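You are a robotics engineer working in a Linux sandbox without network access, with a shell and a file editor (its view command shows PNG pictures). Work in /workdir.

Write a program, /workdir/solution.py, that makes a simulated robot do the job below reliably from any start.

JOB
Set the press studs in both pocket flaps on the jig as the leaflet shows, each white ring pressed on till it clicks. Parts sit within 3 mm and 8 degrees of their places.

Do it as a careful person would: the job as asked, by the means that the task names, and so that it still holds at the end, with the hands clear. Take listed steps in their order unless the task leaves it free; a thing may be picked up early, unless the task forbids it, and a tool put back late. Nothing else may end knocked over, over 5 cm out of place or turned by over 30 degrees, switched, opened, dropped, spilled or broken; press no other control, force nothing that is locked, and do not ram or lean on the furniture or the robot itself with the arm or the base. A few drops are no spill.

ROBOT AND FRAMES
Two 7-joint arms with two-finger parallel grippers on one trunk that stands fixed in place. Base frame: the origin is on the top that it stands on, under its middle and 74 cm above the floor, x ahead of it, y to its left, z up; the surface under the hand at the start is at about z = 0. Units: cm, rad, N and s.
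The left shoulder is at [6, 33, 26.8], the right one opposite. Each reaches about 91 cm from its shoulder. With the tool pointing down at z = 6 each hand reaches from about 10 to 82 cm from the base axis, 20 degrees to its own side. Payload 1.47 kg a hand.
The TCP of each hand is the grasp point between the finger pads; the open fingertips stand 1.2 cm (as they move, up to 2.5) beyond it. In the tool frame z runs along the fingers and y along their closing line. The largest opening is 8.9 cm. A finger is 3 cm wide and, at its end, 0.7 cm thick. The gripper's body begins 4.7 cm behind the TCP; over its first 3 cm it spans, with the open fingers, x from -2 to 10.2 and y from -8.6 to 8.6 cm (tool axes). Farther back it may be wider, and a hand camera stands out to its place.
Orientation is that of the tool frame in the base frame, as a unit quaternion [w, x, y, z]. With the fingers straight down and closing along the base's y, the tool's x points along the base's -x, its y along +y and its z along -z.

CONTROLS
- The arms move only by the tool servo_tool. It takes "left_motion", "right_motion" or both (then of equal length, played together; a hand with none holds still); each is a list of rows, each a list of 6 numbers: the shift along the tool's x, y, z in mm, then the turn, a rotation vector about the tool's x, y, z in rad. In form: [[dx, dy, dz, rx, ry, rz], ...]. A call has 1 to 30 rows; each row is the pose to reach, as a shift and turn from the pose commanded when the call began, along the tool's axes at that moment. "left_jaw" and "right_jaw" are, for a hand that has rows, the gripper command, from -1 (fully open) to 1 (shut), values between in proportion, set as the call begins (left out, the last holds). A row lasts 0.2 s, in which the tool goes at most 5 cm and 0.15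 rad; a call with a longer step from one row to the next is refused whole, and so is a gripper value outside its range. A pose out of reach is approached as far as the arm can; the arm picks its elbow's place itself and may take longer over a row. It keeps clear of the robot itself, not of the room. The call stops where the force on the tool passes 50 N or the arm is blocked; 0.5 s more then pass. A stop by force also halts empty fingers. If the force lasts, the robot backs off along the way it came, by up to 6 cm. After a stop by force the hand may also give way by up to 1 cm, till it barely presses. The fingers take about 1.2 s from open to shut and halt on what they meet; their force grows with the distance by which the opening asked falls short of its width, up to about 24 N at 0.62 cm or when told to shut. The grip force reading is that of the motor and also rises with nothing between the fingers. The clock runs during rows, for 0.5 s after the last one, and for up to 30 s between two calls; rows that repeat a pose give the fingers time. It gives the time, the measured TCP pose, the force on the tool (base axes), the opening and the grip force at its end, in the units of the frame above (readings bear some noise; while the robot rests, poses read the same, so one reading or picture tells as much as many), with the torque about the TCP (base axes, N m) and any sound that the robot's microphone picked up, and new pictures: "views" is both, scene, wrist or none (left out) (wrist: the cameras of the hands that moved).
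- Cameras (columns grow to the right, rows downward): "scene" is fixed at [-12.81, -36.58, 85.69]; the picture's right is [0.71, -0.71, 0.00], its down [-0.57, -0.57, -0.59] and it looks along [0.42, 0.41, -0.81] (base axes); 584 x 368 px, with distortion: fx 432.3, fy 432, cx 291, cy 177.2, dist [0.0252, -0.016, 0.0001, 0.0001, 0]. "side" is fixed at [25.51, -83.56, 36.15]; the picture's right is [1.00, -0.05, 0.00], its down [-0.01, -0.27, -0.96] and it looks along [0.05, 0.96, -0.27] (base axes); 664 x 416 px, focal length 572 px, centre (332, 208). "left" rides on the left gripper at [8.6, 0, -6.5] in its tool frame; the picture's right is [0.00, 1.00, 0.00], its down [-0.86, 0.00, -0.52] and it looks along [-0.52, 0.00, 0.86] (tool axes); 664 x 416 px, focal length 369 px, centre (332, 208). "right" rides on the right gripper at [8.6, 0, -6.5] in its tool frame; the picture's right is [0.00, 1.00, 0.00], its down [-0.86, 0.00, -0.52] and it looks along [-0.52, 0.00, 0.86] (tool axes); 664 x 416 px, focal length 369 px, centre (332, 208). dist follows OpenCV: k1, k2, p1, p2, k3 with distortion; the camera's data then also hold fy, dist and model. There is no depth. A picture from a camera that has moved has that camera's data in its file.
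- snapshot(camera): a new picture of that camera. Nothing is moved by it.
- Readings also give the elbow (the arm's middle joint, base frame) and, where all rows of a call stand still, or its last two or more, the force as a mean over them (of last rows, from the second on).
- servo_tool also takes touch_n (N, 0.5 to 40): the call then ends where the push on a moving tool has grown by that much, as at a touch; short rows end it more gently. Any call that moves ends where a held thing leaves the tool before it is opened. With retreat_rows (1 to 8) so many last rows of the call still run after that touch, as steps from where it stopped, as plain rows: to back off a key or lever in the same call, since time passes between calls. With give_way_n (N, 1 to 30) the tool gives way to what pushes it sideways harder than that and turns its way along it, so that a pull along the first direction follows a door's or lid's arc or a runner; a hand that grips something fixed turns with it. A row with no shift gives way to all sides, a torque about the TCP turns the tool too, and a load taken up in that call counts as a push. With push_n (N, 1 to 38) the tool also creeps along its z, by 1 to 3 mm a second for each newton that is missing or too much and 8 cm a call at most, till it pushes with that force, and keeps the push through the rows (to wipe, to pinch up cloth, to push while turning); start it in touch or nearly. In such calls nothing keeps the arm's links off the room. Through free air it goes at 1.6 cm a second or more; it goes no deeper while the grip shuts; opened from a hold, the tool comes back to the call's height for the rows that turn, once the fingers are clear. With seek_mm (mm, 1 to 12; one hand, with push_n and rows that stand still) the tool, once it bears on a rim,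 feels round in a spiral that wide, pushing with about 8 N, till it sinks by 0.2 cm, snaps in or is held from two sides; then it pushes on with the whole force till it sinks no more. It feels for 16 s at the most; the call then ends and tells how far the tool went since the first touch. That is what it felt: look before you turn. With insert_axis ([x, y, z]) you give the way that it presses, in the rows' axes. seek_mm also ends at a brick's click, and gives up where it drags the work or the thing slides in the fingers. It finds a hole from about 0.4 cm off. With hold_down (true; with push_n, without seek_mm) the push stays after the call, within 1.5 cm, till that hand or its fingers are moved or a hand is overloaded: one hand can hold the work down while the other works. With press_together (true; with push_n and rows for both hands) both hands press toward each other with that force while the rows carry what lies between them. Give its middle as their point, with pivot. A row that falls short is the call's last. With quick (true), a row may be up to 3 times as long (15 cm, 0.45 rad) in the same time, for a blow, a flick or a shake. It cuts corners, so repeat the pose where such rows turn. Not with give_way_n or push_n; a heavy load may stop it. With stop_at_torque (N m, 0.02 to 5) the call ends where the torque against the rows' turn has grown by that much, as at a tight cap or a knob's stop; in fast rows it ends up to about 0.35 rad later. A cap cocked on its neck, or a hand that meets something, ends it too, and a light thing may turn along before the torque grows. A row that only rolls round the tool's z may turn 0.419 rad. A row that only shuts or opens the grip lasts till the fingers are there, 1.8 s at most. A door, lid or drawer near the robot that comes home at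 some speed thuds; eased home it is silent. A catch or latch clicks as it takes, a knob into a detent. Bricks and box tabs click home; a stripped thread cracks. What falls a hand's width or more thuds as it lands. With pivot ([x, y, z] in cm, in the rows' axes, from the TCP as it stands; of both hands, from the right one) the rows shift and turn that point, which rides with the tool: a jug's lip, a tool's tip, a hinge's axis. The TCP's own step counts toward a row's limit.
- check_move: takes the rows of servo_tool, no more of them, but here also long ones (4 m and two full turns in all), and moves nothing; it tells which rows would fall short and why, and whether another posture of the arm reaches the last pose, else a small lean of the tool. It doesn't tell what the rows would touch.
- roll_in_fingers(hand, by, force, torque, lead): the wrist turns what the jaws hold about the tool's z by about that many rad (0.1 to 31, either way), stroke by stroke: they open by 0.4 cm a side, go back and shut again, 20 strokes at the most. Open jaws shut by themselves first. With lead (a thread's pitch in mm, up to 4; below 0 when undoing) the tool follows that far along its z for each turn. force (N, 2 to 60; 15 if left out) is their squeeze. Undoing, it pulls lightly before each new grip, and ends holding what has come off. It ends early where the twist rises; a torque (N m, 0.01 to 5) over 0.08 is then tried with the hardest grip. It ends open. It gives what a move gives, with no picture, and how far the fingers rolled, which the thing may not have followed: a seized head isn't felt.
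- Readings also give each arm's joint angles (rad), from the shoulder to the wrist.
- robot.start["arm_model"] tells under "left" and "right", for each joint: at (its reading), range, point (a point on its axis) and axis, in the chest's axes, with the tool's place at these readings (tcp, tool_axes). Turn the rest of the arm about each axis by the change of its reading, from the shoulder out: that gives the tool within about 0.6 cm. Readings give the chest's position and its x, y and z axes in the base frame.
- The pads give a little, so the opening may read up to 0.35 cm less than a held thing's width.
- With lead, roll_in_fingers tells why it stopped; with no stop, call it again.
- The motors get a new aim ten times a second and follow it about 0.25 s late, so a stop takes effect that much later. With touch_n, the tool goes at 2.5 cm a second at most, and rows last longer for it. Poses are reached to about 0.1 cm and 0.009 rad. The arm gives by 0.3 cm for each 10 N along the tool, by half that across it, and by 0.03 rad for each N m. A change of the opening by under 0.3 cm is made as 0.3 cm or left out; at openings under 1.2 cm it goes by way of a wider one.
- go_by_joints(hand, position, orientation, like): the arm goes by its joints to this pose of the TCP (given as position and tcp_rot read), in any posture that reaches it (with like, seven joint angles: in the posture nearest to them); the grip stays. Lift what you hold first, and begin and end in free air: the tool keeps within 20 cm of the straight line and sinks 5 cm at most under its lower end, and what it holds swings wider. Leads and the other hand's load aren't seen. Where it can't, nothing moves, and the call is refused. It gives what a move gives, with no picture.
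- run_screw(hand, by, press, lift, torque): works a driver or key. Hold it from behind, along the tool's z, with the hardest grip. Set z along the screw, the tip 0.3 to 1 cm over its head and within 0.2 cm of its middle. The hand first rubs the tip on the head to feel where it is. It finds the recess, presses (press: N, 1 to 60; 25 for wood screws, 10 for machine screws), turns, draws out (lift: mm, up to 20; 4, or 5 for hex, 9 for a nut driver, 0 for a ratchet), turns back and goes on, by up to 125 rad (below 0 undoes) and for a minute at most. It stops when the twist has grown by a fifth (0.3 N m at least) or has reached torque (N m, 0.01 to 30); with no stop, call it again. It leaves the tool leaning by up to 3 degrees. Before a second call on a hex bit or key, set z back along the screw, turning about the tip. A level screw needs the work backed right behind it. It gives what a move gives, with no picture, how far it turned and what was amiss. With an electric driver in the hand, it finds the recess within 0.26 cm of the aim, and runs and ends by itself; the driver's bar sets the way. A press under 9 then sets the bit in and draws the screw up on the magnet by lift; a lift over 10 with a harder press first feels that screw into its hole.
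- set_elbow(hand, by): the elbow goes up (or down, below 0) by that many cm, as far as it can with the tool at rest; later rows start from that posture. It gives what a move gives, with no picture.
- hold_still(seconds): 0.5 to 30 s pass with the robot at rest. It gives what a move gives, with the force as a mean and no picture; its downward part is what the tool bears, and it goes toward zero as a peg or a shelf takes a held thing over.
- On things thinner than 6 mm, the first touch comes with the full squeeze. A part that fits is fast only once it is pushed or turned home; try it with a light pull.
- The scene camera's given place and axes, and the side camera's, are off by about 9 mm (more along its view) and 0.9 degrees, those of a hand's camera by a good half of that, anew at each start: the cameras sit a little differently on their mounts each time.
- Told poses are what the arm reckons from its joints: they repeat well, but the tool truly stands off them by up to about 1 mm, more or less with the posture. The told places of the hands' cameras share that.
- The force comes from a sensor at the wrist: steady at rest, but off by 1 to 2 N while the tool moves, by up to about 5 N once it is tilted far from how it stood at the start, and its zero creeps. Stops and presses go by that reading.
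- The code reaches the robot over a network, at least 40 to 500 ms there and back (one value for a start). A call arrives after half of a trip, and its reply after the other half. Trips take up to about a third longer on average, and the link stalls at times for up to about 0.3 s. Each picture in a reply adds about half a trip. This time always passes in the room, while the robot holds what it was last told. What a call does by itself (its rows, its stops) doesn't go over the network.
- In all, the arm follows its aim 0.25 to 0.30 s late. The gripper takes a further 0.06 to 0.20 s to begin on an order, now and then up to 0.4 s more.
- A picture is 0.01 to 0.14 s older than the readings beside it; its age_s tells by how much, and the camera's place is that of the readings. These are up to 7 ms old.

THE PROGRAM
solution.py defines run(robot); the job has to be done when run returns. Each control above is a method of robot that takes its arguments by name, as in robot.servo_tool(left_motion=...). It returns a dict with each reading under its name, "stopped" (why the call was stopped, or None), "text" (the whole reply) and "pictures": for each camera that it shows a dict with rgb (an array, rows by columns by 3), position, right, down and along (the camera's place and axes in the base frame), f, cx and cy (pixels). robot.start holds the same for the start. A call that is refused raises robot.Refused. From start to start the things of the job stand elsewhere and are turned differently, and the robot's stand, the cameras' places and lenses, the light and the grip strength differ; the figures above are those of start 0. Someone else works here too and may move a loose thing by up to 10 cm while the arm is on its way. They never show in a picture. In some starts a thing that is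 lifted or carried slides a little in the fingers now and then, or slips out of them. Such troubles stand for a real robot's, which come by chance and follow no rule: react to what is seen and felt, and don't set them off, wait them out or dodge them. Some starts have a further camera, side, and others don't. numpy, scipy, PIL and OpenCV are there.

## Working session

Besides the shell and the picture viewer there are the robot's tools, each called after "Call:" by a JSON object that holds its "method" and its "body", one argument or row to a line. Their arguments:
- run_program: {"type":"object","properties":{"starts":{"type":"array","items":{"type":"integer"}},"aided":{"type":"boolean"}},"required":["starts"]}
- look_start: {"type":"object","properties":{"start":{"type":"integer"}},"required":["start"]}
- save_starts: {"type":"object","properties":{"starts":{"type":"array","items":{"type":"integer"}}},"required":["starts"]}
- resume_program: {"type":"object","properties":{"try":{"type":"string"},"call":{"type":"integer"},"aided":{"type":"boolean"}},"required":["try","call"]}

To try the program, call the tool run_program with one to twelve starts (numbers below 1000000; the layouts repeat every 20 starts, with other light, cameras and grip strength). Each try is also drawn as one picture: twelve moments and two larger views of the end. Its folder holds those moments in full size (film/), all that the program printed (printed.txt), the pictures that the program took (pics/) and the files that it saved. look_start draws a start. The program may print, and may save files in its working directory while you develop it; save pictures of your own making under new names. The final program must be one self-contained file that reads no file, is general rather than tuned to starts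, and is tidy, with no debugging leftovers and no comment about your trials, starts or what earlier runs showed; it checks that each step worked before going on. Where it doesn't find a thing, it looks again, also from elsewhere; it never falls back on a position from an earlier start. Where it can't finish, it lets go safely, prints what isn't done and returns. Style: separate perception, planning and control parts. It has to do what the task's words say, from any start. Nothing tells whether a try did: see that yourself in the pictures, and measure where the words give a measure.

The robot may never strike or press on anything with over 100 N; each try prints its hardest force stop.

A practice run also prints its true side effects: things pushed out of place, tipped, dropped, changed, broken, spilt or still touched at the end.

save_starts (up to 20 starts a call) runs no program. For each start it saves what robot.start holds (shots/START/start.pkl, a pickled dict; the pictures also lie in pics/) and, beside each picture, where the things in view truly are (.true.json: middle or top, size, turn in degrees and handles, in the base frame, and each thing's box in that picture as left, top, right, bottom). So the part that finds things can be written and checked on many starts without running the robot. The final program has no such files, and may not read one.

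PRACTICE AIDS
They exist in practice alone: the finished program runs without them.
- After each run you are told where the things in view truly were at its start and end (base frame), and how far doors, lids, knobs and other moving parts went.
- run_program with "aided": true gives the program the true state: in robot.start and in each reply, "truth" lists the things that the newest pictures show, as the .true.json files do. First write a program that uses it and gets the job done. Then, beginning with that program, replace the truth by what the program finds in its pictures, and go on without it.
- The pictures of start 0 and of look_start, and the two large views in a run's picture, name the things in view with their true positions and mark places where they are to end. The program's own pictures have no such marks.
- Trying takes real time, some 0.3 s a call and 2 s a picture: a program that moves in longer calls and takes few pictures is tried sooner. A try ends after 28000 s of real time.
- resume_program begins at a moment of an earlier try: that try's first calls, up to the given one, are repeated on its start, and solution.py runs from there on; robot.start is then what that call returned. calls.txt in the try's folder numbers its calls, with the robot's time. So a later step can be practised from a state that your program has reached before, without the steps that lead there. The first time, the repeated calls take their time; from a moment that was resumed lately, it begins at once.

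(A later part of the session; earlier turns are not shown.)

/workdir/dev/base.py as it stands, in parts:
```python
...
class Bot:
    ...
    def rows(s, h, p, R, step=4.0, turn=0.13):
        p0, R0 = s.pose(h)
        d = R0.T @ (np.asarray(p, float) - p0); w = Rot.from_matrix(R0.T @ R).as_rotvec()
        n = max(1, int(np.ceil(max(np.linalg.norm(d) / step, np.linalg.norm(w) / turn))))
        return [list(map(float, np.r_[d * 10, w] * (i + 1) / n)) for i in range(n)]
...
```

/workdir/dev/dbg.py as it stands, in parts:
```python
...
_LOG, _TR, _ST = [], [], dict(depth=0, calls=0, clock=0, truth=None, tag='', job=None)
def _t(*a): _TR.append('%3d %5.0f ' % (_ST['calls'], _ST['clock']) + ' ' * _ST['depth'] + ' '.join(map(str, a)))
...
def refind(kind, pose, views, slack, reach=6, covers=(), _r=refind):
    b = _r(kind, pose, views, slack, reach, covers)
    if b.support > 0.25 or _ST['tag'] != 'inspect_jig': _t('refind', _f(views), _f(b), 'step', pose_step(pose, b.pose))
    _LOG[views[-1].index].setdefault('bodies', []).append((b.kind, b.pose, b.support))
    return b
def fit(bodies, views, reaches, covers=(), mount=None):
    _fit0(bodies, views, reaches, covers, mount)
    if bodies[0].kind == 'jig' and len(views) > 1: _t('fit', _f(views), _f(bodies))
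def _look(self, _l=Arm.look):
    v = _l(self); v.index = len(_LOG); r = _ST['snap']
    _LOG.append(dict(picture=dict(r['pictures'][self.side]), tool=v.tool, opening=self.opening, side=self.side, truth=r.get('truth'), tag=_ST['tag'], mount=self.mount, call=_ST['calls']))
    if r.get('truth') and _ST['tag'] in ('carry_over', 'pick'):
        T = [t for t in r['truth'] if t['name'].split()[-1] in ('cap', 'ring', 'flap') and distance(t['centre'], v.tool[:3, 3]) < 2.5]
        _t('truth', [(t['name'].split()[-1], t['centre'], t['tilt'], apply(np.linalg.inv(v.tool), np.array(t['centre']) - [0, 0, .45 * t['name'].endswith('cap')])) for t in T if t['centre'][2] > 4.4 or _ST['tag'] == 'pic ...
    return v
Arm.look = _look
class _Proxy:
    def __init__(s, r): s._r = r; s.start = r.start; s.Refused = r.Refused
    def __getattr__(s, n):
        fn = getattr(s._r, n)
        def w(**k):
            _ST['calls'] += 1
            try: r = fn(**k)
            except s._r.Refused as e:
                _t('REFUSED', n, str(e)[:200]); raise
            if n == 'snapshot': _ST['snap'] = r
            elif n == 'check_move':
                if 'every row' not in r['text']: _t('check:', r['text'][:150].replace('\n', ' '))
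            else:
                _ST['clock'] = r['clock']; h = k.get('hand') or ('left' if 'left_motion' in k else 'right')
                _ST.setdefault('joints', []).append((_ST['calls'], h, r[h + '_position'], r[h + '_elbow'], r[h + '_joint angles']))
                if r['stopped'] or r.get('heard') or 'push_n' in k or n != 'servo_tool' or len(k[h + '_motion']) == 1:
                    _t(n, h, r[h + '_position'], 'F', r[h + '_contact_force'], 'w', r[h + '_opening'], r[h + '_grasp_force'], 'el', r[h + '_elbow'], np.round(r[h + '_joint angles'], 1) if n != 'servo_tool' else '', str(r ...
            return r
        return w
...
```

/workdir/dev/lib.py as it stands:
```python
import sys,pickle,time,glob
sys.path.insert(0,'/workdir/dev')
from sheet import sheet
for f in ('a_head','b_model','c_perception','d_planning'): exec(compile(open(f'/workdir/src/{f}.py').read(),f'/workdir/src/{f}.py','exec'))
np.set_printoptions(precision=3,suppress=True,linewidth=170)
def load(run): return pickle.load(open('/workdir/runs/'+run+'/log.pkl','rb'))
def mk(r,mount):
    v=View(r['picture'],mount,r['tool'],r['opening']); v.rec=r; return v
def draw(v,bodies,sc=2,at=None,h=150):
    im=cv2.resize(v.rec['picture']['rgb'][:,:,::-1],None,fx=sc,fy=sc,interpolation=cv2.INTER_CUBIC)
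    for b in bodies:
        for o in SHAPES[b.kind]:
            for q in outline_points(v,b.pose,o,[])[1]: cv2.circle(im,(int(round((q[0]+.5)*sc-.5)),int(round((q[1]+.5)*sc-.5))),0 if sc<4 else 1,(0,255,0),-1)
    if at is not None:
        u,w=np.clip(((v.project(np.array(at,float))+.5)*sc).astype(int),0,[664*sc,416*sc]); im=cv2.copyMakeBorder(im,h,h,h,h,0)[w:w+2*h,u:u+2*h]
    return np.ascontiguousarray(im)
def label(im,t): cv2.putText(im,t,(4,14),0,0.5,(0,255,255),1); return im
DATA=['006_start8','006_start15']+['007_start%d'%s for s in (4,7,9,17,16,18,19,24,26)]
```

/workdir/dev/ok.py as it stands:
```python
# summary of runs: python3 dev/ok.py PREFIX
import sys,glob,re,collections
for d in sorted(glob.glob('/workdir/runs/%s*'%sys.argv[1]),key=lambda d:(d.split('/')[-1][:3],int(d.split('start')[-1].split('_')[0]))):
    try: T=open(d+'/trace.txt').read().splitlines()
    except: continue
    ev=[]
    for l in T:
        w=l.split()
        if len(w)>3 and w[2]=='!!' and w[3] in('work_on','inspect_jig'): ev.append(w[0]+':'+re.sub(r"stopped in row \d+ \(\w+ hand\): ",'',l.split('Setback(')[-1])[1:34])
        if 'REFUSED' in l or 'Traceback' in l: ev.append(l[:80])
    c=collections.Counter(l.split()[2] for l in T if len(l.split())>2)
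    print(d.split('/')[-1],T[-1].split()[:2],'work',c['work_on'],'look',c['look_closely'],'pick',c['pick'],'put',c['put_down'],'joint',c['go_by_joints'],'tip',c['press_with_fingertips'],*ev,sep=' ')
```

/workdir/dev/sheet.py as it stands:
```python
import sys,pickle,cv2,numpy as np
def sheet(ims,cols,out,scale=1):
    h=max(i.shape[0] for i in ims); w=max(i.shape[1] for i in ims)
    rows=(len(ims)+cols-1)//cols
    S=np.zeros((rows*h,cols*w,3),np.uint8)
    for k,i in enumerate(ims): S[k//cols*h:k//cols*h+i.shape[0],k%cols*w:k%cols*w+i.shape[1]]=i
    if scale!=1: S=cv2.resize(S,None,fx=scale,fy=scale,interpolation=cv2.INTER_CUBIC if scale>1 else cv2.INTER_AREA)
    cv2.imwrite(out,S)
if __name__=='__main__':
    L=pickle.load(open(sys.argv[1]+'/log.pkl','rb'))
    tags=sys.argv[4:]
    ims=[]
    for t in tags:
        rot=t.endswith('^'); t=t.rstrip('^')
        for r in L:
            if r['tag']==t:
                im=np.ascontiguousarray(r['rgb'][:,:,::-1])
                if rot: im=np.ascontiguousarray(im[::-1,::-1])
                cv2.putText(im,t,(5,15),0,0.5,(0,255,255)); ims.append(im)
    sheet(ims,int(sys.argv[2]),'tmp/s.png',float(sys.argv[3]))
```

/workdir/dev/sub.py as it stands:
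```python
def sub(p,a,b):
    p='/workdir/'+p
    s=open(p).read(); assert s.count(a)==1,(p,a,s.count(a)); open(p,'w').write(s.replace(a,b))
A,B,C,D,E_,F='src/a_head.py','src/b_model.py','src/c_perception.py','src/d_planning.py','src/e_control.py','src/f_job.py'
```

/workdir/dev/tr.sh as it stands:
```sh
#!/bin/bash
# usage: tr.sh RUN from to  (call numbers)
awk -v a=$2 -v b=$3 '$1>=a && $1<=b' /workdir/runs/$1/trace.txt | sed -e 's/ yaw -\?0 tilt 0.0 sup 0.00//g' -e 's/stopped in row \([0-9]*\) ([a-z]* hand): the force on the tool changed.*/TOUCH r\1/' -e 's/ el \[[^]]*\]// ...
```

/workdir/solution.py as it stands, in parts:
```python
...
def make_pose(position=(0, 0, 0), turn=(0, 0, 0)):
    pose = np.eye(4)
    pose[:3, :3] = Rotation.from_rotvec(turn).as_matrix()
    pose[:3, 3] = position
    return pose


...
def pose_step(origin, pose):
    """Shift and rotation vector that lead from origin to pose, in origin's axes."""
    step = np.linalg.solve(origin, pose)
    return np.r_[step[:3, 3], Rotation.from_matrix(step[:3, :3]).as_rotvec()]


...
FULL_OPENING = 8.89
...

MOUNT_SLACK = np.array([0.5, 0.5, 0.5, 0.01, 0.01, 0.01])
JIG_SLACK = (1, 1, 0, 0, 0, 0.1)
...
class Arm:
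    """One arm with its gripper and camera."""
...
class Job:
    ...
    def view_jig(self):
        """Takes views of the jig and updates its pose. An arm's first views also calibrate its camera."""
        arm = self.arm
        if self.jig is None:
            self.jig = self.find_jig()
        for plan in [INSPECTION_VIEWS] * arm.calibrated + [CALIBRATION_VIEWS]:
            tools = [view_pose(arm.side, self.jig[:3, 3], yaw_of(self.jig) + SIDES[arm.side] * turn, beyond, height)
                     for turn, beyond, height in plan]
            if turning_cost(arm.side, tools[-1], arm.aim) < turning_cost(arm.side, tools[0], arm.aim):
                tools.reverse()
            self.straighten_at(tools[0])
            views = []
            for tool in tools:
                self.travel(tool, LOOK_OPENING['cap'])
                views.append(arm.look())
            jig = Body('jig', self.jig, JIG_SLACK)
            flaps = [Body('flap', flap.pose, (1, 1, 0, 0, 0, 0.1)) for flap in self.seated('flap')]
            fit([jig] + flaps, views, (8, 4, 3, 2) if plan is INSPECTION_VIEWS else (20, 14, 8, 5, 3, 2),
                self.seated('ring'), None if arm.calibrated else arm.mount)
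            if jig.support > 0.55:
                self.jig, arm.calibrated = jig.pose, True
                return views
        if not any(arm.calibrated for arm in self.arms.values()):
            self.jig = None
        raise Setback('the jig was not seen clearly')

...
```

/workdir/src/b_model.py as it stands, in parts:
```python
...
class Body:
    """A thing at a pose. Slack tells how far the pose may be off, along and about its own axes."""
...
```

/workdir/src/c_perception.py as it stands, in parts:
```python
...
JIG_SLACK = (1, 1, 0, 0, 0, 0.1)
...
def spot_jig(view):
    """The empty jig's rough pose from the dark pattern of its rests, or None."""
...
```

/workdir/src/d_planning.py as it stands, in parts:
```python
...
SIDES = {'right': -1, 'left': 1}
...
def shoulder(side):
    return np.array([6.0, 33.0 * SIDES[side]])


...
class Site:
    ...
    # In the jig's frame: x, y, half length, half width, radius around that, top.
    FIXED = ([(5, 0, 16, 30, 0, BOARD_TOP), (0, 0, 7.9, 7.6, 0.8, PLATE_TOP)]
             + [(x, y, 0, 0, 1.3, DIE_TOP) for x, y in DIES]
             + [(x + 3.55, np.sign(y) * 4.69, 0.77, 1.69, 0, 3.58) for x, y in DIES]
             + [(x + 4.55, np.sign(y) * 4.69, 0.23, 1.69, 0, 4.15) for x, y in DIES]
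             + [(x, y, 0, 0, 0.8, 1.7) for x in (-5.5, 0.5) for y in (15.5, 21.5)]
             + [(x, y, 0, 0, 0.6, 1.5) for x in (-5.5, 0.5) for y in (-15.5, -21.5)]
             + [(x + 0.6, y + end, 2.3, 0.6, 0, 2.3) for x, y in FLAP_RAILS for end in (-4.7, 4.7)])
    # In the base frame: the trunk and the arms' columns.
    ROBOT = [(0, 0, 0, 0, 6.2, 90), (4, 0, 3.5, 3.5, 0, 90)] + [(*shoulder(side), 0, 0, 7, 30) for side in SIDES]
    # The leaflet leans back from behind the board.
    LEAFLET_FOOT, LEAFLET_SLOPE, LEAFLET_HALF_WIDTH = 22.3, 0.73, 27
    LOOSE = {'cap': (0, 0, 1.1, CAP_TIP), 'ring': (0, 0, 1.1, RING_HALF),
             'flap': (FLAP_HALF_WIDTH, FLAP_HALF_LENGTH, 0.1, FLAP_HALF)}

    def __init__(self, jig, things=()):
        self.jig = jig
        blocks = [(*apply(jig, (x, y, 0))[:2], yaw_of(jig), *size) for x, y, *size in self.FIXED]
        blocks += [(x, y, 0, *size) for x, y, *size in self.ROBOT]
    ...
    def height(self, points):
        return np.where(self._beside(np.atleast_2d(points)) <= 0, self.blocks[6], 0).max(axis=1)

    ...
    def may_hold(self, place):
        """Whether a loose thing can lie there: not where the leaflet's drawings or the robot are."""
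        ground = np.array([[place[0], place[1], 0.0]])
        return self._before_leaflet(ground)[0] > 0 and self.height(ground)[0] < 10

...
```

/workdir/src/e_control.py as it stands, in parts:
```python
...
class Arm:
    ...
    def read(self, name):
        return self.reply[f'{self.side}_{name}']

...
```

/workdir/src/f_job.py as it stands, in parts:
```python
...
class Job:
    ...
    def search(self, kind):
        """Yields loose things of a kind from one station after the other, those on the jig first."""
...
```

View /workdir/tmp/s.png

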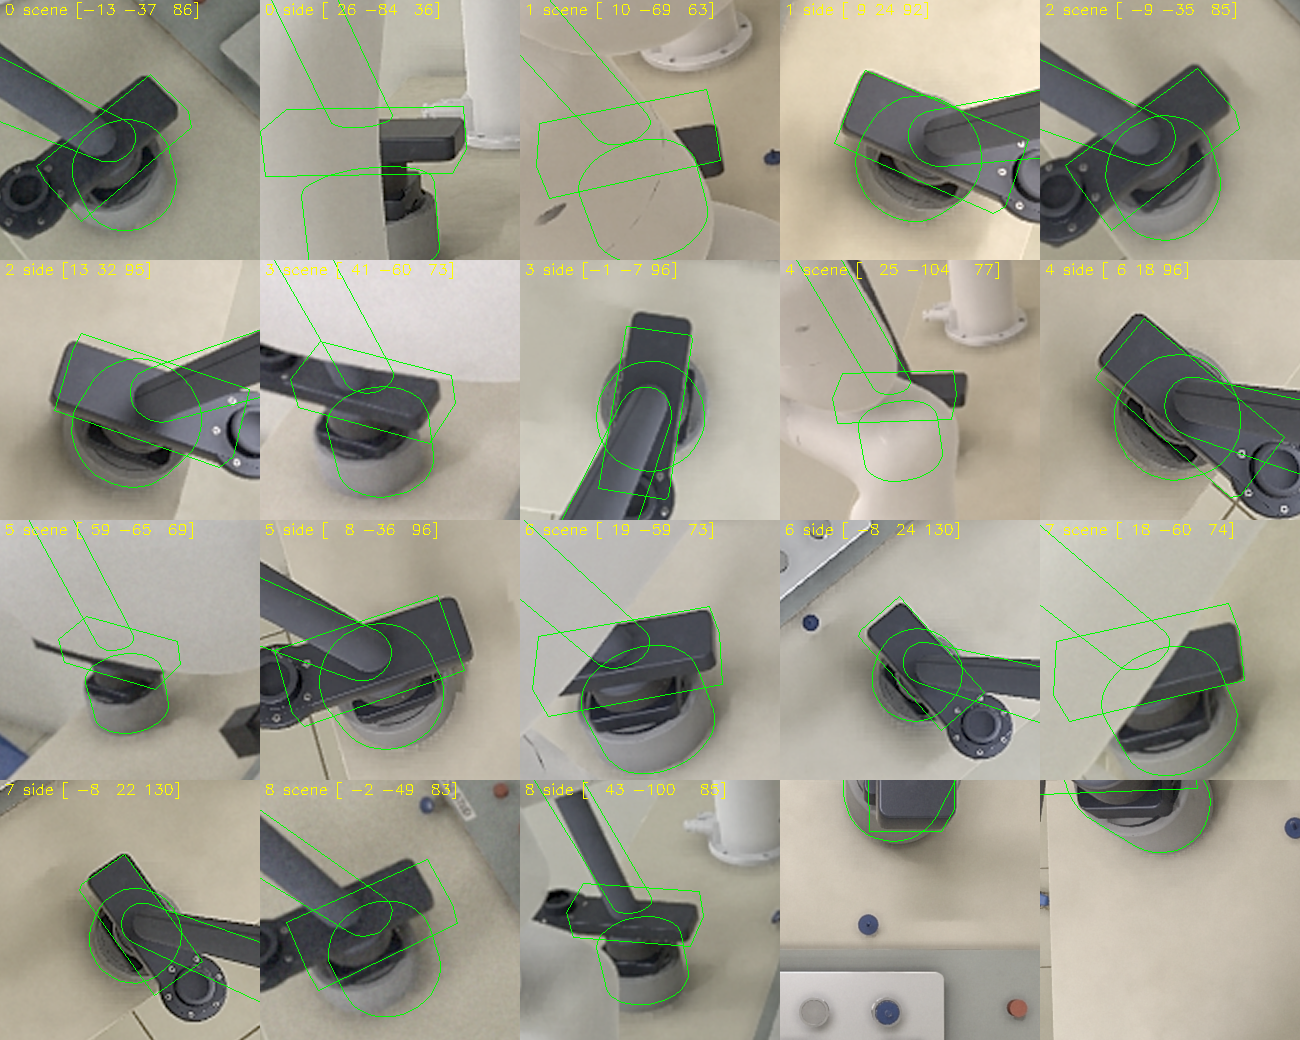

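```bash
cd /workdir/dev && python3 - <<'E'
from sub import *
sub(D,'''    # In the base frame: the trunk and the arms' columns.
    ROBOT = [(0, 0, 0, 0, 6.2, 90), (4, 0, 3.5, 3.5, 0, 90)] + [(*shoulder(side), 0, 0, 7, 30) for side in SIDES]
''','''    # In the base frame: the trunk's foot, its bracket and its pole, which leans back, and the arms' columns.
    ROBOT = ([(0, 0, 0, 0, 5, 8), (0, 0, 7.2, 3, 0, 11.3), (-1, 0, 0, 0, 3.2, 20), (-12, 0, 9, 0, 3, 90)]
             + [(*shoulder(side), 0, 0, 7, 30) for side in SIDES])
''')
sub(D,"self.height(ground)[0] < 10","self.height(ground)[0] < 7")
E
cat > t6.py <<'E'
from lib import *
import glob
runs=[d.split('/')[-1] for d in sorted(glob.glob('/workdir/runs/009*')+glob.glob('/workdir/runs/010*')+glob.glob('/workdir/runs/012*'))]
rng=np.random.default_rng(0)
if __name__=='__main__':
  for run in runs:
    L=load(run)['views']; J=[t['centre'] for t in L[1]['truth'] if 'jig' in t['name']][0]
    out=[]
    m=np.zeros(6); v0=mk(L[0],m); g=spot_jig(v0); g2=refind('jig',g,[v0],JIG_SLACK).pose
    for guess,reaches in ((g2,(20,14,8,5,3,2)),(g2,(32,24,16,10,6,4,3,2))):
        m=np.zeros(6); vs=[mk(r,m) for r in L[1:6]]
        b=Body('jig',guess,JIG_SLACK); fit([b],vs,reaches,(),m); out.append('%.2f'%b.support)
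    print(run,'guess',(g2[:2,3]-J[:2]).round(2),out,(b.position-J)[:2].round(2),(m*[1,1,1,100,100,100]).round(1))
E
python3 t6.py; cd ..; for r in 11 13; do n=$(grep -m1 '!!' runs/012_start$r/trace.txt | awk '{print $1}'); dev/tr.sh 012_start$r $((n-2)) $((n+16)) 150 | grep 'servo_tool\|!! p\|!! c\|pick\|truth'; done
```

```text
009_start0 guess [-0.54  0.07] ['0.93', '0.93'] [ 0.01 -0.01] [-0.2  0.5 -0.3 -0.4  0.8  0.6]
009_start2 guess [-0.22  0.44] ['0.94', '0.94'] [-0.04  0.  ] [-0.3  0.1  1.1 -0.5 -0.4  0.4]
010_start1 guess [0.11 0.38] ['0.92', '0.92'] [0.02 0.02] [-0.3 -0.   0.2 -0.1 -0.3  0.2]
010_start3 guess [ 0.14 -0.1 ] ['0.91', '0.91'] [0.02 0.02] [ 0.2 -0.  -0.4  0.2  0.   0.3]
010_start4 guess [ 0.53 -0.42] ['0.87', '0.88'] [-0.03  0.12] [ 0.3 -0.5 -0.3  0.5 -0.   0.4]
010_start7 guess [ 0.77 -0.2 ] ['0.87', '0.87'] [0.03 0.04] [ 0.1 -0.5 -0.1  0.6 -0.4  1.1]
010_start8 guess [ 0.2  -0.16] ['0.94', '0.94'] [-0.01 -0.13] [-0.1 -0.2 -1.1 -0.8  0.8 -0.1]
010_start9 guess [ 0.3  -0.13] ['0.93', '0.93'] [-0.   -0.01] [ 0.2 -0.3  0.4  0.1 -0.7 -0.2]
012_start10 guess [0.55 0.03] ['0.94', '0.94'] [-0.    0.08] [ 0.2 -0.5  0.1 -0.1 -0.4 -1. ]
012_start11 guess [0.14 0.37] ['0.88', '0.88'] [ 0.07 -0.05] [-0.8  0.4  0.9  1.8  0.9 -0.5]
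012_start12 guess [ 0.36 -0.08] ['0.92', '0.92'] [-0.06  0.03] [-0.   0.1 -0.7  0.8  0.1 -1. ]
012_start13 guess [-0.24  0.15] ['0.92', '0.92'] [-0.04 -0.06] [-0.   0.4  0.6  0.3  0.2 -1.2]
012_start14 guess [0.2  0.25] ['0.91', '0.91'] [-0.06  0.  ] [-0.2 -0.2  0.3  0.1 -0.2 -0.1]
012_start15 guess [-0.21 -0.39] ['0.89', '0.88'] [ 0.07 -0.08] [ 0.  -0.2  0.2 -1.2  0.9  0.8]
012_start16 guess [ 0.09 -0.35] ['0.93', '0.93'] [0.14 0.14] [ 0.3 -0.2  0.4  0.   0.1 -1.2]
012_start17 guess [0.29 0.62] ['0.86', '0.86'] [0.05 0.02] [-0.6 -0.1  0.8  0.1  0.  -0.1]
012_start18 guess [0.23 0.44] ['0.92', '0.92'] [-0.01  0.11] [-0.3  0.1 -0.9 -0.  -0.9  0.8]
012_start19 guess [-0.42 -0.08] ['0.88', '0.88'] [-0.    0.07] [ 0.4  0.1  1.1 -0.3 -0.1  0.3]
012_start5 guess [0.69 0.1 ] ['0.91', '0.91'] [0.02 0.04] [-0.2 -0.4 -0.5  0.3  0.   0.7]
012_start6 guess [-0.9   0.11] ['0.43', '0.85'] [0.07 0.03] [ 0.3  0.4  1.5 -0.9 -0.2  0.1]
297 549 servo_tool left [20.65, -30.97, 4.19] F [0.5, 0.2, 0.0] w 1.88 27.5 None 
298 551 servo_tool left [20.66, -30.94, 8.94] F [0.7, -0.1, 0.1] w 0.0 19.5 stopped in row 6 (left hand): the held thing left the tool; the commanded 
298 551 !! pick Setback('stopped in row 6 (left hand): the held thing left the tool; the commanded pose is now the measured one')
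299 553 servo_tool left [20.66, -30.92, 8.93] F [0.4, 0.0, -0.2] w 2.8 0.0 None 
262 496 servo_tool right [31.62, -16.04, 4.16] F [-0.7, 0.0, 0.2] w 1.88 27.7 None 
264 501 servo_tool right [29.91, 0.62, 9.03] F [-0.9, 0.2, -0.1] w 0.0 22.6 stopped in row 8 (right hand): the held thing left the tool; the commanded
264 501 !! carry_over Setback('stopped in row 8 (right hand): the held thing left the tool; the commanded pose is now the measured one')
265 502 servo_tool right [29.9, 0.62, 9.02] F [-0.8, 0.0, -0.1] w 2.81 0.1 None 
```

```bash
cd /workdir/dev && python3 - <<'E'
from sub import *
sub(F,"(20, 14, 8, 5, 3, 2)","(32, 24, 16, 10, 6, 4, 3, 2)")
sub(F,"if jig.support > 0.55:","if jig.support > 0.65:")
sub(C,"MOUNT_SLACK = np.array([0.5, 0.5, 0.5,","MOUNT_SLACK = np.array([0.5, 0.5, 0.8,")
sub('dev/dbg.py',"""            try: r = fn(**k)
""","""            try: r = _inject(fn, k) if n == 'servo_tool' else fn(**k)
""")
sub('dev/dbg.py',"class _Proxy:","""def _inject(fn, k):
    job = _ST['job']; h = 'left' if 'left_motion' in k else 'right'; rows = k[h + '_motion']
    if job.held is None or len(k) > 1 or len(rows) < 5 or _ST['tag'] not in ('pick', 'carry_over') or not _DROPS.get(job.held.kind): return fn(**k)
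    if _ST['rng'].random() > (0.2 if _ST['tag'] == 'pick' else 0.55): return fn(**k)
    _DROPS[job.held.kind] -= 1
    i = int(_ST['rng'].integers(2, len(rows) - 1)); P = [make_pose(np.array(r[:3]) / 10, r[3:]) for r in rows]
    fn(**{h + '_motion': rows[:i]}); _ST['calls'] += 1
    rest = [pose_step(P[i - 1], p) * [10, 10, 10, 1, 1, 1] for p in P[i:i + 4]]
    r = dict(fn(**{h + '_motion': [x.tolist() for x in rest], h + '_jaw': 1 - 2 * (job.grasp.width + 0.7) / FULL_OPENING}))
    r['stopped'] = 'DROP ' + job.held.kind; r[h + '_opening'] = 0.0
    return r
def _init(self, robot, _i=Job.__init__):
    _i(self, robot); _ST['job'] = self; _ST['rng'] = np.random.default_rng(int(abs(robot.start['pictures']['scene']['position'][0]) * 1000) + _SEED)
Job.__init__ = _init
class _Proxy:""")
sub('dev/dbg.py',"""    return v
Arm.look""","""    for t in r.get('truth') or []:
        if t['name'].split()[-1] in ('cap', 'ring', 'flap') and t['tilt'] > 4 and _ST['tag'] in ('look_closely', 'fetch') and (key := (t['name'], *np.round(t['centre']))) not in _ST.setdefault('seen', set()):
            _ST['seen'].add(key); _t('TILTED', t['name'].split()[-1], t['centre'], t['tilt'])
    return v
Arm.look""")
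E
cat > build.sh <<'E'
#!/bin/bash
# build.sh final | build.sh [caps flaps rings [seed]]  (numbers of injected drops)
cd /workdir; cat src/[a-f]_*.py > solution.py
[ "$1" != final ] && { cat dev/dbg.py; echo "_DROPS = dict(cap=${1:-0}, flap=${2:-0}, ring=${3:-0}); _SEED = ${4:-0}"; } >> solution.py
python3 -B -c "import solution" && wc -l solution.py
E
sed -i "s/        if 'REFUSED' in l/        if 'TILTED' in l: ev.append(' '.join(w[:1]+w[3:]))\n        if 'REFUSED' in l/; s/\[1:34\])/[1:30].rstrip(\"')\"))/" ok.py
grep -h ' fit ' ../runs/01[02]*/trace.txt | sed 's/.*<jig[^>]*sup \([0-9.]*\)>.*/\1/' | sort -n | head -12 | tr '\n' ' '; ./build.sh 0 0 8
```

```text
0.43 0.80 0.82 0.82 0.83 0.84 0.84 0.84 0.85 0.85 0.85 0.85 1382 solution.py
```

Call:
{"method": "run_program", "body": {
  "starts": [14,22,32,39],
  "aided": true
}}

```text
start 14: the program ran to its end; ended at 684 s after 450 calls; force stops 0; side effects: none; picture: runs/013_start14/film.png
truly, at the start (base frame, cm): sewn pocket flap middle [37.2, 14.5, 2.4], turned -87.0 degrees; sewn pocket flap middle [37.2, -23.5, 2.4], turned -93.0 degrees; stud cap middle [24.6, 24.4, 1.6], turned -172.0 degrees; stud cap middle [12.8, -2.8, 0.7], turned 101.0 degrees; stud cap middle [29.4, 11.1, 1.6], turned 109.0 degrees; stud cap middle [40.2, 0.6, 1.6], turned -132.0 degrees; stud ring middle [20.7, -20.0, 1.9], turned -90.0 degrees; stud ring middle [20.7, -26.0, 1.9], turned -90.0 degrees; stud ring middle [26.7, -20.0, 1.9], turned -90.0 degrees; stud ring middle [26.7, -26.0, 1.9], turned -90.0 degrees; press stud leaflet middle [59.0, -5.6, 13.3], turned -89.0 degrees; press stud board middle [31.2, -4.5, 1.2], turned -90.0 degrees; stud jig middle [26.2, -4.5, 2.5], turned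 -90.0 degrees
truly, at the end (base frame, cm): sewn pocket flap middle [22.3, -4.4, 3.8], turned -90.0 degrees; sewn pocket flap middle [30.7, -4.5, 3.8], turned -90.0 degrees; stud cap middle [21.0, -1.3, 4.0], turned 10.0 degrees; stud cap middle [21.0, -7.7, 4.0], turned -100.0 degrees; stud cap middle [29.5, -7.7, 4.0], turned 142.0 degrees; stud cap middle [29.5, -1.3, 4.0], turned -72.0 degrees; stud ring middle [27.2, 7.0, 1.3], turned -96.0 degrees; stud ring middle [24.4, -19.7, 1.3], turned -80.0 degrees; stud ring middle [29.3, -2.0, 4.7], turned -87.0 degrees; stud ring middle [26.7, -26.0, 1.9], turned -90.0 degrees; stud jig middle [26.2, -4.5, 2.5], turned -90.0 degrees; press stud board middle [31.2, -4.5, 1.2], turned -90.0 degrees; press stud leaflet middle [59.0, -5.6, 13.3], turned -89.0 degrees
Trying again: the cap is not in the fingers
Trying again: DROP ring
Trying again: there is no room to take a ring
Trying again: DROP ring
Trying again: the prong is not seen under the ring
Trying again: DROP ring
Trying again: there is no room to take a ring
Trying again: there is no room to take a ring
Trying again: there is no room to take a ring
Not done: the far left ring, the far right ring, the near left ring, the near right ring

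start 22: the program ran to its end; ended at 679 s after 440 calls; force stops 0; side effects: none; picture: runs/013_start22/film.png
truly, at the start (base frame, cm): sewn pocket flap middle [42.2, 19.5, 2.4], turned -87.0 degrees; sewn pocket flap middle [42.2, -18.5, 2.4], turned -93.0 degrees; stud cap middle [18.5, -0.7, 0.7], turned -18.0 degrees; stud cap middle [28.6, 27.6, 1.6], turned -31.0 degrees; stud cap middle [49.3, 17.0, 1.6], turned 178.0 degrees; stud cap middle [49.3, 10.3, 1.6], turned 168.0 degrees; stud ring middle [25.7, -15.0, 1.9], turned -90.0 degrees; stud ring middle [25.7, -21.0, 1.9], turned -90.0 degrees; stud ring middle [31.7, -15.0, 1.9], turned -90.0 degrees; stud ring middle [31.7, -21.0, 1.9], turned -90.0 degrees; press stud leaflet middle [63.5, 1.5, 13.3], turned -90.0 degrees; press stud board middle [36.2, 0.5, 1.2], turned -90.0 degrees; stud jig middle [31.2, 0.5, 2.5], turned -90.0 degrees
truly, at the end (base frame, cm): sewn pocket flap middle [35.6, 0.6, 3.8], turned -90.0 degrees; sewn pocket flap middle [27.2, 0.5, 3.8], turned -90.0 degrees; stud cap middle [26.0, -2.7, 4.0], turned 141.0 degrees; stud cap middle [26.0, 3.7, 4.0], turned 10.0 degrees; stud cap middle [34.4, -2.7, 4.0], turned -130.0 degrees; stud cap middle [34.4, 3.7, 4.0], turned -134.0 degrees; stud ring middle [34.4, 3.0, 4.7], turned -90.0 degrees; stud ring middle [25.7, -21.0, 1.9], turned -90.0 degrees; stud ring middle [34.1, -7.2, 2.7], turned -79.0 degrees; stud ring middle [31.7, -21.0, 1.9], turned -90.0 degrees; stud jig middle [31.2, 0.5, 2.5], turned -90.0 degrees; press stud board middle [36.2, 0.5, 1.2], turned -90.0 degrees; press stud leaflet middle [63.5, 1.5, 13.3], turned -90.0 degrees
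Trying again: DROP ring
Trying again: DROP ring
Trying again: there is no room to take a ring
Trying again: there is no room to take a ring
Trying again: there is no room to take a ring
Trying again: there is no room to take a ring
Trying again: there is no room to take a ring
Trying again: there is no room to take a ring
Not done: the far left ring, the far right ring, the near left ring, the near right ring

start 32: the program ran to its end; ended at 654 s after 467 calls; force stops 0; side effects: none; picture: runs/013_start32/film.png
truly, at the start (base frame, cm): sewn pocket flap middle [42.2, 19.5, 2.4], turned -87.0 degrees; sewn pocket flap middle [42.2, -18.5, 2.4], turned -93.0 degrees; stud cap middle [17.0, 1.0, 0.7], turned -26.0 degrees; stud cap middle [21.5, 13.5, 1.6], turned 137.0 degrees; stud cap middle [48.4, 9.9, 1.6], turned 89.0 degrees; stud cap middle [44.6, 1.2, 1.6], turned -95.0 degrees; stud ring middle [25.7, -15.0, 1.9], turned -90.0 degrees; stud ring middle [25.7, -21.0, 1.9], turned -90.0 degrees; stud ring middle [31.7, -15.0, 1.9], turned -90.0 degrees; stud ring middle [31.7, -21.0, 1.9], turned -90.0 degrees; stud jig middle [31.2, 0.5, 2.5], turned -90.0 degrees; press stud board middle [36.2, 0.5, 1.2], turned -90.0 degrees; press stud leaflet middle [64.8, 1.0, 13.3], turned -91.0 degrees
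truly, at the end (base frame, cm): sewn pocket flap middle [35.6, 0.6, 3.8], turned -90.0 degrees; sewn pocket flap middle [27.3, 0.6, 3.8], turned -90.0 degrees; stud cap middle [26.0, 3.7, 4.0], turned 45.0 degrees; stud cap middle [26.0, -2.7, 4.0], turned 177.0 degrees; stud cap middle [34.4, -2.7, 4.0], turned 115.0 degrees; stud cap middle [34.4, 3.8, 4.0], turned -27.0 degrees; stud ring middle [31.8, -6.2, 2.7], turned -14.0 degrees; stud ring middle [25.7, -21.0, 1.9], turned -90.0 degrees; stud ring middle [34.4, 3.8, 4.3], turned -93.0 degrees; stud ring middle [34.5, -3.9, 4.3], turned -91.0 degrees; stud jig middle [31.2, 0.5, 2.5], turned -90.0 degrees; press stud board middle [36.2, 0.5, 1.2], turned -90.0 degrees; press stud leaflet middle [64.8, 1.0, 13.3], turned -91.0 degrees
Trying again: DROP ring
Trying again: DROP ring
Trying again: there is no room to take a ring
Trying again: there is no room to take a ring
Trying again: there is no room to take a ring
Trying again: there is no room to take a ring
Trying again: there is no room to take a ring
Trying again: there is no room to take a ring
Not done: the far right ring, the near left ring, the near right ring

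start 39: the program ran to its end; ended at 1454 s after 847 calls; force stops 0; side effects: none; picture: runs/013_start39/film.png
truly, at the start (base frame, cm): sewn pocket flap middle [42.2, 19.5, 2.4], turned -87.0 degrees; sewn pocket flap middle [42.2, -18.5, 2.4], turned -93.0 degrees; stud cap middle [17.9, 15.5, 0.7], turned -108.0 degrees; stud cap middle [25.1, 12.4, 1.6], turned 100.0 degrees; stud cap middle [31.7, 22.0, 2.4], turned -90.0 degrees; stud cap middle [36.4, 20.3, 1.6], turned -86.0 degrees; stud ring middle [25.7, -15.0, 1.9], turned -90.0 degrees; stud ring middle [25.7, -21.0, 1.9], turned -90.0 degrees; stud ring middle [31.7, -15.0, 1.9], turned -90.0 degrees; stud ring middle [31.7, -21.0, 1.9], turned -90.0 degrees; press stud leaflet middle [64.4, -2.0, 13.3], turned -91.0 degrees; press stud board middle [36.2, 0.5, 1.2], turned -90.0 degrees; stud jig middle [31.2, 0.5, 2.5], turned -90.0 degrees
truly, at the end (base frame, cm): sewn pocket flap middle [35.5, 0.4, 3.8], turned -91.0 degrees; sewn pocket flap middle [27.2, 0.6, 3.8], turned -90.0 degrees; stud cap middle [26.1, -2.7, 4.0], turned -29.0 degrees; stud cap middle [34.4, 3.7, 4.0], turned 134.0 degrees; stud cap middle [26.0, 3.7, 4.0], turned -50.0 degrees; stud cap middle [34.4, -2.7, 4.0], turned -22.0 degrees; stud ring middle [34.4, -2.7, 4.3], turned -90.0 degrees; stud ring middle [26.0, 3.7, 4.3], turned -84.0 degrees; stud ring middle [34.4, 3.7, 4.3], turned -87.0 degrees; stud ring middle [27.4, 2.2, 4.3], turned 179.0 degrees; press stud leaflet middle [64.4, -2.0, 13.3], turned -91.0 degrees; press stud board middle [36.2, 0.5, 1.2], turned -90.0 degrees; stud jig middle [31.2, 0.5, 2.5], turned -90.0 degrees
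Trying again: stopped in row 7 (right hand): the held thing left the tool; the commanded pose is now the measured one
Trying again: DROP ring
Trying again: DROP ring
Trying again: DROP ring
Trying again: DROP ring
Trying again: DROP ring
Trying again: no ring could be taken
Trying again: no ring could be taken
Trying again: no ring could be taken
Trying again: no ring could be taken
Trying again: no ring could be taken
Trying again: no ring could be taken
Trying again: no ring could be taken
Trying again: no ring could be taken
Not done: the near right ring
```

```bash
cd /workdir && python3 dev/ok.py 013 | cut -c1-420; cat > dev/end.py <<'E'
# last inspection pictures of runs
from lib import *
ims=[]
for run in sys.argv[1:]:
    L=load(run)['views']; ks=[k for k,r in enumerate(L) if r['tag']=='inspect_jig'][-2:]
    for k in ks: ims.append(label(np.ascontiguousarray(L[k]['picture']['rgb'][:330,90:570,::-1]),f'{run} v{k}'))
sheet(ims,4 if len(ims)>6 else 2,'/workdir/tmp/s.png',0.8 if len(ims)>6 else 1.0)
E
cd dev; python3 end.py 013_start14 013_start22 013_start32 013_start39
```

```text
013_start14 ['449', '679'] work 15 look 19 pick 11 put 1 joint 21 tip 0 85:the cap is not in the fingers 222:DROP ring 232 ring [29.4, -2.0, 4.7] 32 261:there is no room to take a ri 285:DROP ring 310:the prong is not seen under t 339:DROP ring 377:there is no room to take a ri 413:there is no room to take a ri 449:there is no room to take a ri
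013_start22 ['439', '674'] work 14 look 20 pick 8 put 0 joint 26 tip 0 198:DROP ring 221:DROP ring 230 ring [34.4, 3.0, 4.7] 31 256:there is no room to take a ri 292:there is no room to take a ri 331:there is no room to take a ri 367:there is no room to take a ri 403:there is no room to take a ri 439:there is no room to take a ri
013_start32 ['466', '650'] work 15 look 21 pick 9 put 0 joint 26 tip 0 228:DROP ring 237 ring [31.8, -6.2, 2.7] 180 251:DROP ring 286:there is no room to take a ri 322:there is no room to take a ri 358:there is no room to take a ri 394:there is no room to take a ri 430:there is no room to take a ri 466:there is no room to take a ri
013_start39 ['847', '1453'] work 24 look 28 pick 15 put 0 joint 10 tip 1 32:the held thing left the tool; 275:DROP ring 285 ring [27.3, 2.1, 4.3] 180 310:DROP ring 345:DROP ring 380:DROP ring 415:DROP ring 526:no ring could be taken 571:no ring could be taken 617:no ring could be taken 663:no ring could be taken 709:no ring could be taken 755:no ring could be taken 801:no ring could be taken 847:no ring could be take
```

View /workdir/tmp/s.png

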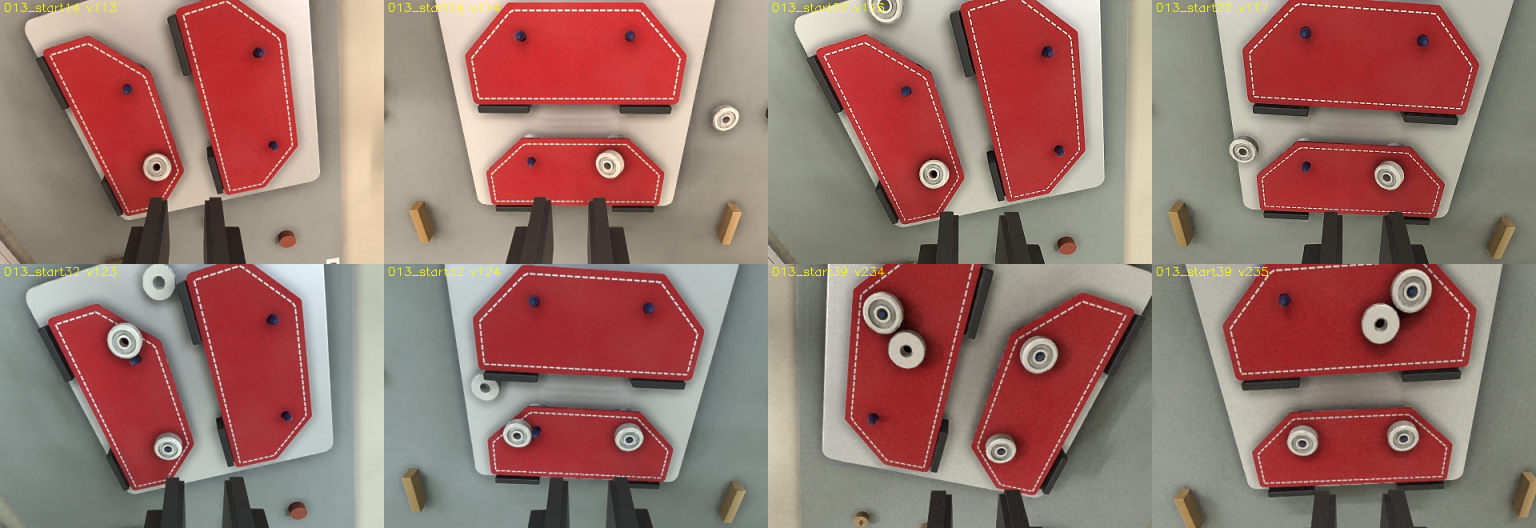

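```bash
cd /workdir && cat > dev/slides.py <<'E'
import sys,glob,re,numpy as np
np.set_printoptions(precision=2,suppress=True)
num=lambda s:np.array([float(x) for x in re.findall(r'-?\d+\.?\d*(?:e-?\d+)?',s)])
n=0
for p in sys.argv[1:]:
  for d in sorted(glob.glob('/workdir/runs/%s*'%p)):
    T=open(d+'/trace.txt').read().splitlines(); g=None
    for i,l in enumerate(T):
        if ' grip ' in l: g=num(l.split('grip')[1])[:3]
        if ' carry_over ' in l and '!!' not in l and 'truth' in T[i+1] and 'array' in T[i+1]:
            kind=l.split()[-2]; m=re.search(r"\('%s', \[[^]]*\], (\d+), array\(([^)]*)\)"%kind,T[i+1])
            if not m: continue
            t=num(m.group(2)); n+=1
            g2=[num(x.split('grip')[1])[:3] for x in T[i:i+6] if ' grip ' in x]
            if np.abs(t-g).max()>0.22 or int(m.group(1))>4: print(d[-12:],l.split()[0],kind,'true slide',t-g,'tilt',m.group(1),'seen',g2[0]-g if g2 else None)
        if 'left the tool' in l and 'servo_tool' in l: print(d[-12:],'SLIP',T[i-1].split()[:4],l.split()[1:7])
print(n)
E
python3 dev/slides.py 010 012 013
```

```text
/012_start11 SLIP ['297', '549', 'servo_tool', 'left'] ['551', 'servo_tool', 'left', '[20.66,', '-30.94,', '8.94]']
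/012_start13 SLIP ['263', '498', 'carry_over', 'the'] ['501', 'servo_tool', 'right', '[29.91,', '0.62,', '9.03]']
/013_start32 SLIP ['147', '212', 'lower_to', '[35.68'] ['216', 'servo_tool', 'right', '[35.74,', '0.64,', '6.14]']
/013_start39 SLIP ['31', '52', 'servo_tool', 'right'] ['54', 'servo_tool', 'right', '[25.76,', '11.81,', '8.82]']
203
```

```bash
cd /workdir && dev/build.sh 4 4 0
```

```text
1382 solution.py
```

Call:
{"method": "run_program", "body": {
  "starts": [20,23,25,33],
  "aided": true
}}

```text
start 20: the program ran to its end; ended at 708 s after 464 calls; force stops 0; side effects: none; picture: runs/014_start20/film.png
truly, at the start (base frame, cm): sewn pocket flap middle [37.2, 14.5, 2.4], turned -87.0 degrees; sewn pocket flap middle [37.2, -23.5, 2.4], turned -93.0 degrees; stud cap middle [19.3, 22.8, 1.6], turned 38.0 degrees; stud cap middle [11.2, -12.9, 0.7], turned 34.0 degrees; stud cap middle [26.7, 17.0, 2.4], turned -90.0 degrees; stud cap middle [43.7, 13.9, 1.6], turned 101.0 degrees; stud ring middle [20.7, -20.0, 1.9], turned -90.0 degrees; stud ring middle [20.7, -26.0, 1.9], turned -90.0 degrees; stud ring middle [26.7, -20.0, 1.9], turned -90.0 degrees; stud ring middle [26.7, -26.0, 1.9], turned -90.0 degrees; stud jig middle [26.2, -4.5, 2.5], turned -90.0 degrees; press stud board middle [31.2, -4.5, 1.2], turned -90.0 degrees; press stud leaflet middle [58.9, -5.2, 13.3], turned -91.0 degrees
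truly, at the end (base frame, cm): sewn pocket flap middle [30.8, -4.4, 4.6], turned -90.0 degrees; sewn pocket flap middle [37.3, -23.5, 2.4], turned -93.0 degrees; stud cap middle [21.0, -7.6, 4.0], turned -152.0 degrees; stud cap middle [21.0, -1.3, 4.0], turned -119.0 degrees; stud cap middle [29.4, -1.3, 4.0], turned -7.0 degrees; stud cap middle [29.5, -7.7, 4.0], turned 154.0 degrees; stud ring middle [20.7, -20.0, 1.9], turned -90.0 degrees; stud ring middle [20.7, -26.0, 1.9], turned -90.0 degrees; stud ring middle [26.7, -20.0, 1.9], turned -90.0 degrees; stud ring middle [26.7, -26.0, 1.9], turned -90.0 degrees; press stud leaflet middle [58.9, -5.2, 13.3], turned -91.0 degrees; press stud board middle [31.2, -4.5, 1.2], turned -90.0 degrees; stud jig middle [26.2, -4.5, 2.5], turned -90.0 degrees
Trying again: DROP cap
Trying again: DROP cap
Trying again: DROP cap
Trying again: DROP cap
Trying again: DROP flap
Trying again: DROP flap
Trying again: DROP flap
Trying again: no cap could be taken
Trying again: no cap could be taken
Trying again: no cap could be taken
Trying again: no cap could be taken
Trying again: no cap could be taken
Not done: the far left cap, the far right cap, the far flap, the near flap, the far left ring, the far right ring, the near left ring, the near right ring

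start 23: the program ran to its end; ended at 1234 s after 753 calls; force stops 0; side effects: none; picture: runs/014_start23/film.png
truly, at the start (base frame, cm): sewn pocket flap middle [37.2, 14.5, 2.4], turned -87.0 degrees; sewn pocket flap middle [37.2, -23.5, 2.4], turned -93.0 degrees; stud cap middle [17.7, 16.0, 1.6], turned -172.0 degrees; stud cap middle [25.0, 17.5, 1.6], turned 23.0 degrees; stud cap middle [43.6, -6.1, 1.6], turned -19.0 degrees; stud cap middle [38.8, 1.9, 1.6], turned 1.0 degrees; stud ring middle [20.7, -20.0, 1.9], turned -90.0 degrees; stud ring middle [20.7, -26.0, 1.9], turned -90.0 degrees; stud ring middle [26.7, -20.0, 1.9], turned -90.0 degrees; stud ring middle [26.7, -26.0, 1.9], turned -90.0 degrees; press stud leaflet middle [59.1, -3.1, 13.3], turned -90.0 degrees; press stud board middle [31.2, -4.5, 1.2], turned -90.0 degrees; stud jig middle [26.2, -4.5, 2.5], turned -90.0 degrees
truly, at the end (base frame, cm): sewn pocket flap middle [30.6, -4.5, 3.8], turned -90.0 degrees; sewn pocket flap middle [29.4, -10.5, 3.9], turned -89.0 degrees; stud cap middle [21.0, -7.7, 4.0], turned -122.0 degrees; stud cap middle [21.0, -1.3, 4.0], turned 102.0 degrees; stud cap middle [29.4, -7.7, 4.0], turned 124.0 degrees; stud cap middle [29.4, -1.2, 4.0], turned 70.0 degrees; stud ring middle [20.7, -20.0, 1.9], turned -90.0 degrees; stud ring middle [20.7, -26.0, 1.9], turned -90.0 degrees; stud ring middle [26.7, -20.0, 1.9], turned -90.0 degrees; stud ring middle [26.7, -26.0, 1.9], turned -90.0 degrees; stud jig middle [26.2, -4.5, 2.5], turned -90.0 degrees; press stud board middle [31.2, -4.5, 1.2], turned -90.0 degrees; press stud leaflet middle [59.1, -3.1, 13.3], turned -90.0 degrees
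Trying again: DROP cap
Trying again: DROP cap
Trying again: DROP cap
Trying again: DROP cap
Trying again: DROP flap
Trying again: no flap could be taken
Trying again: no flap could be taken
Trying again: no flap could be taken
Trying again: no flap could be taken
Trying again: no flap could be taken
Trying again: no flap could be taken
Trying again: no flap could be taken
Not done: the near flap, the far left ring, the far right ring, the near left ring, the near right ring

start 25: the program ran to its end; ended at 1335 s after 1065 calls; force stops 0; side effects: none; picture: runs/014_start25/film.png
truly, at the start (base frame, cm): sewn pocket flap middle [42.2, 9.5, 2.4], turned -87.0 degrees; sewn pocket flap middle [42.2, -28.5, 2.4], turned -93.0 degrees; stud cap middle [16.5, 13.7, 0.7], turned 118.0 degrees; stud cap middle [21.3, -25.9, 1.6], turned 101.0 degrees; stud cap middle [49.1, 1.1, 1.6], turned 167.0 degrees; stud cap middle [46.3, -15.8, 1.6], turned 68.0 degrees; stud ring middle [25.7, -25.0, 1.9], turned -90.0 degrees; stud ring middle [25.7, -31.0, 1.9], turned -90.0 degrees; stud ring middle [31.7, -25.0, 1.9], turned -90.0 degrees; stud ring middle [31.7, -31.0, 1.9], turned -90.0 degrees; stud jig middle [31.2, -9.5, 2.5], turned -90.0 degrees; press stud board middle [36.2, -9.5, 1.2], turned -90.0 degrees; press stud leaflet middle [63.8, -8.7, 13.3], turned -89.0 degrees
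truly, at the end (base frame, cm): sewn pocket flap middle [36.1, 1.6, 2.9], turned -87.0 degrees; sewn pocket flap middle [35.6, -9.5, 3.8], turned -90.0 degrees; stud cap middle [26.0, -6.3, 4.0], turned 147.0 degrees; stud cap middle [34.4, -12.7, 4.0], turned 69.0 degrees; stud cap middle [34.4, -6.3, 4.0], turned 167.0 degrees; stud cap middle [26.0, -12.7, 4.0], turned 169.0 degrees; stud ring middle [25.7, -25.0, 1.9], turned -90.0 degrees; stud ring middle [25.7, -31.0, 1.9], turned -90.0 degrees; stud ring middle [31.7, -25.0, 1.9], turned -90.0 degrees; stud ring middle [31.7, -31.0, 1.9], turned -90.0 degrees; stud jig middle [31.2, -9.5, 2.5], turned -90.0 degrees; press stud board middle [36.2, -9.5, 1.2], turned -90.0 degrees; press stud leaflet middle [63.8, -8.7, 13.3], turned -89.0 degrees
Trying again: DROP cap
Trying again: DROP cap
Trying again: stopped in row 8 (right hand): the held thing left the tool; the commanded pose is now the measured one
Trying again: DROP cap
Trying again: stopped in row 8 (right hand): the held thing left the tool; the commanded pose is now the measured one
Trying again: DROP cap
Trying again: DROP flap
Trying again: DROP flap
Trying again: no flap could be taken
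Trying again: no flap could be taken
Trying again: no flap could be taken
Trying again: no flap could be taken
Trying again: no flap could be taken
Trying again: no flap could be taken
Trying again: no flap could be taken
Not done: the near flap, the far left ring, the far right ring, the near left ring, the near right ring

start 33: the program ran to its end; ended at 841 s after 508 calls; force stops 0; side effects: none; picture: runs/014_start33/film.png
truly, at the start (base frame, cm): sewn pocket flap middle [42.2, 24.5, 2.4], turned -87.0 degrees; sewn pocket flap middle [42.2, -13.5, 2.4], turned -93.0 degrees; stud cap middle [18.6, -1.0, 0.7], turned -102.0 degrees; stud cap middle [24.0, 24.2, 1.6], turned -132.0 degrees; stud cap middle [36.2, 22.9, 1.6], turned 121.0 degrees; stud cap middle [45.4, 10.5, 1.6], turned 9.0 degrees; stud ring middle [25.7, -10.0, 1.9], turned -90.0 degrees; stud ring middle [25.7, -16.0, 1.9], turned -90.0 degrees; stud ring middle [31.7, -10.0, 1.9], turned -90.0 degrees; stud ring middle [31.7, -16.0, 1.9], turned -90.0 degrees; stud jig middle [31.2, 5.5, 2.5], turned -90.0 degrees; press stud board middle [36.2, 5.5, 1.2], turned -90.0 degrees; press stud leaflet middle [64.2, 3.9, 13.3], turned -92.0 degrees
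truly, at the end (base frame, cm): sewn pocket flap middle [27.1, 5.5, 3.8], turned -89.0 degrees; sewn pocket flap middle [35.6, 5.6, 3.8], turned -90.0 degrees; stud cap middle [34.4, 2.3, 4.0], turned 125.0 degrees; stud cap middle [26.0, 2.3, 4.0], turned -21.0 degrees; stud cap middle [25.9, 8.7, 4.0], turned -3.0 degrees; stud cap middle [34.4, 8.8, 4.0], turned 77.0 degrees; stud ring middle [34.4, 2.3, 4.3], turned -90.0 degrees; stud ring middle [26.0, 2.3, 4.3], turned -87.0 degrees; stud ring middle [34.4, 8.8, 4.3], turned -88.0 degrees; stud ring middle [25.9, 8.7, 4.3], turned -87.0 degrees; stud jig middle [31.2, 5.5, 2.5], turned -90.0 degrees; press stud board middle [36.2, 5.5, 1.2], turned -90.0 degrees; press stud leaflet middle [64.2, 3.9, 13.3], turned -92.0 degrees
Trying again: DROP cap
Trying again: DROP cap
Trying again: DROP cap
Trying again: DROP cap
Trying again: the cap is not seen in the fingers as it was taken
Trying again: DROP flap
Trying again: the flap is not in the fingers
Trying again: the flap is not in the fingers
Trying again: the flap is not in the fingers
All four press studs are set.
```

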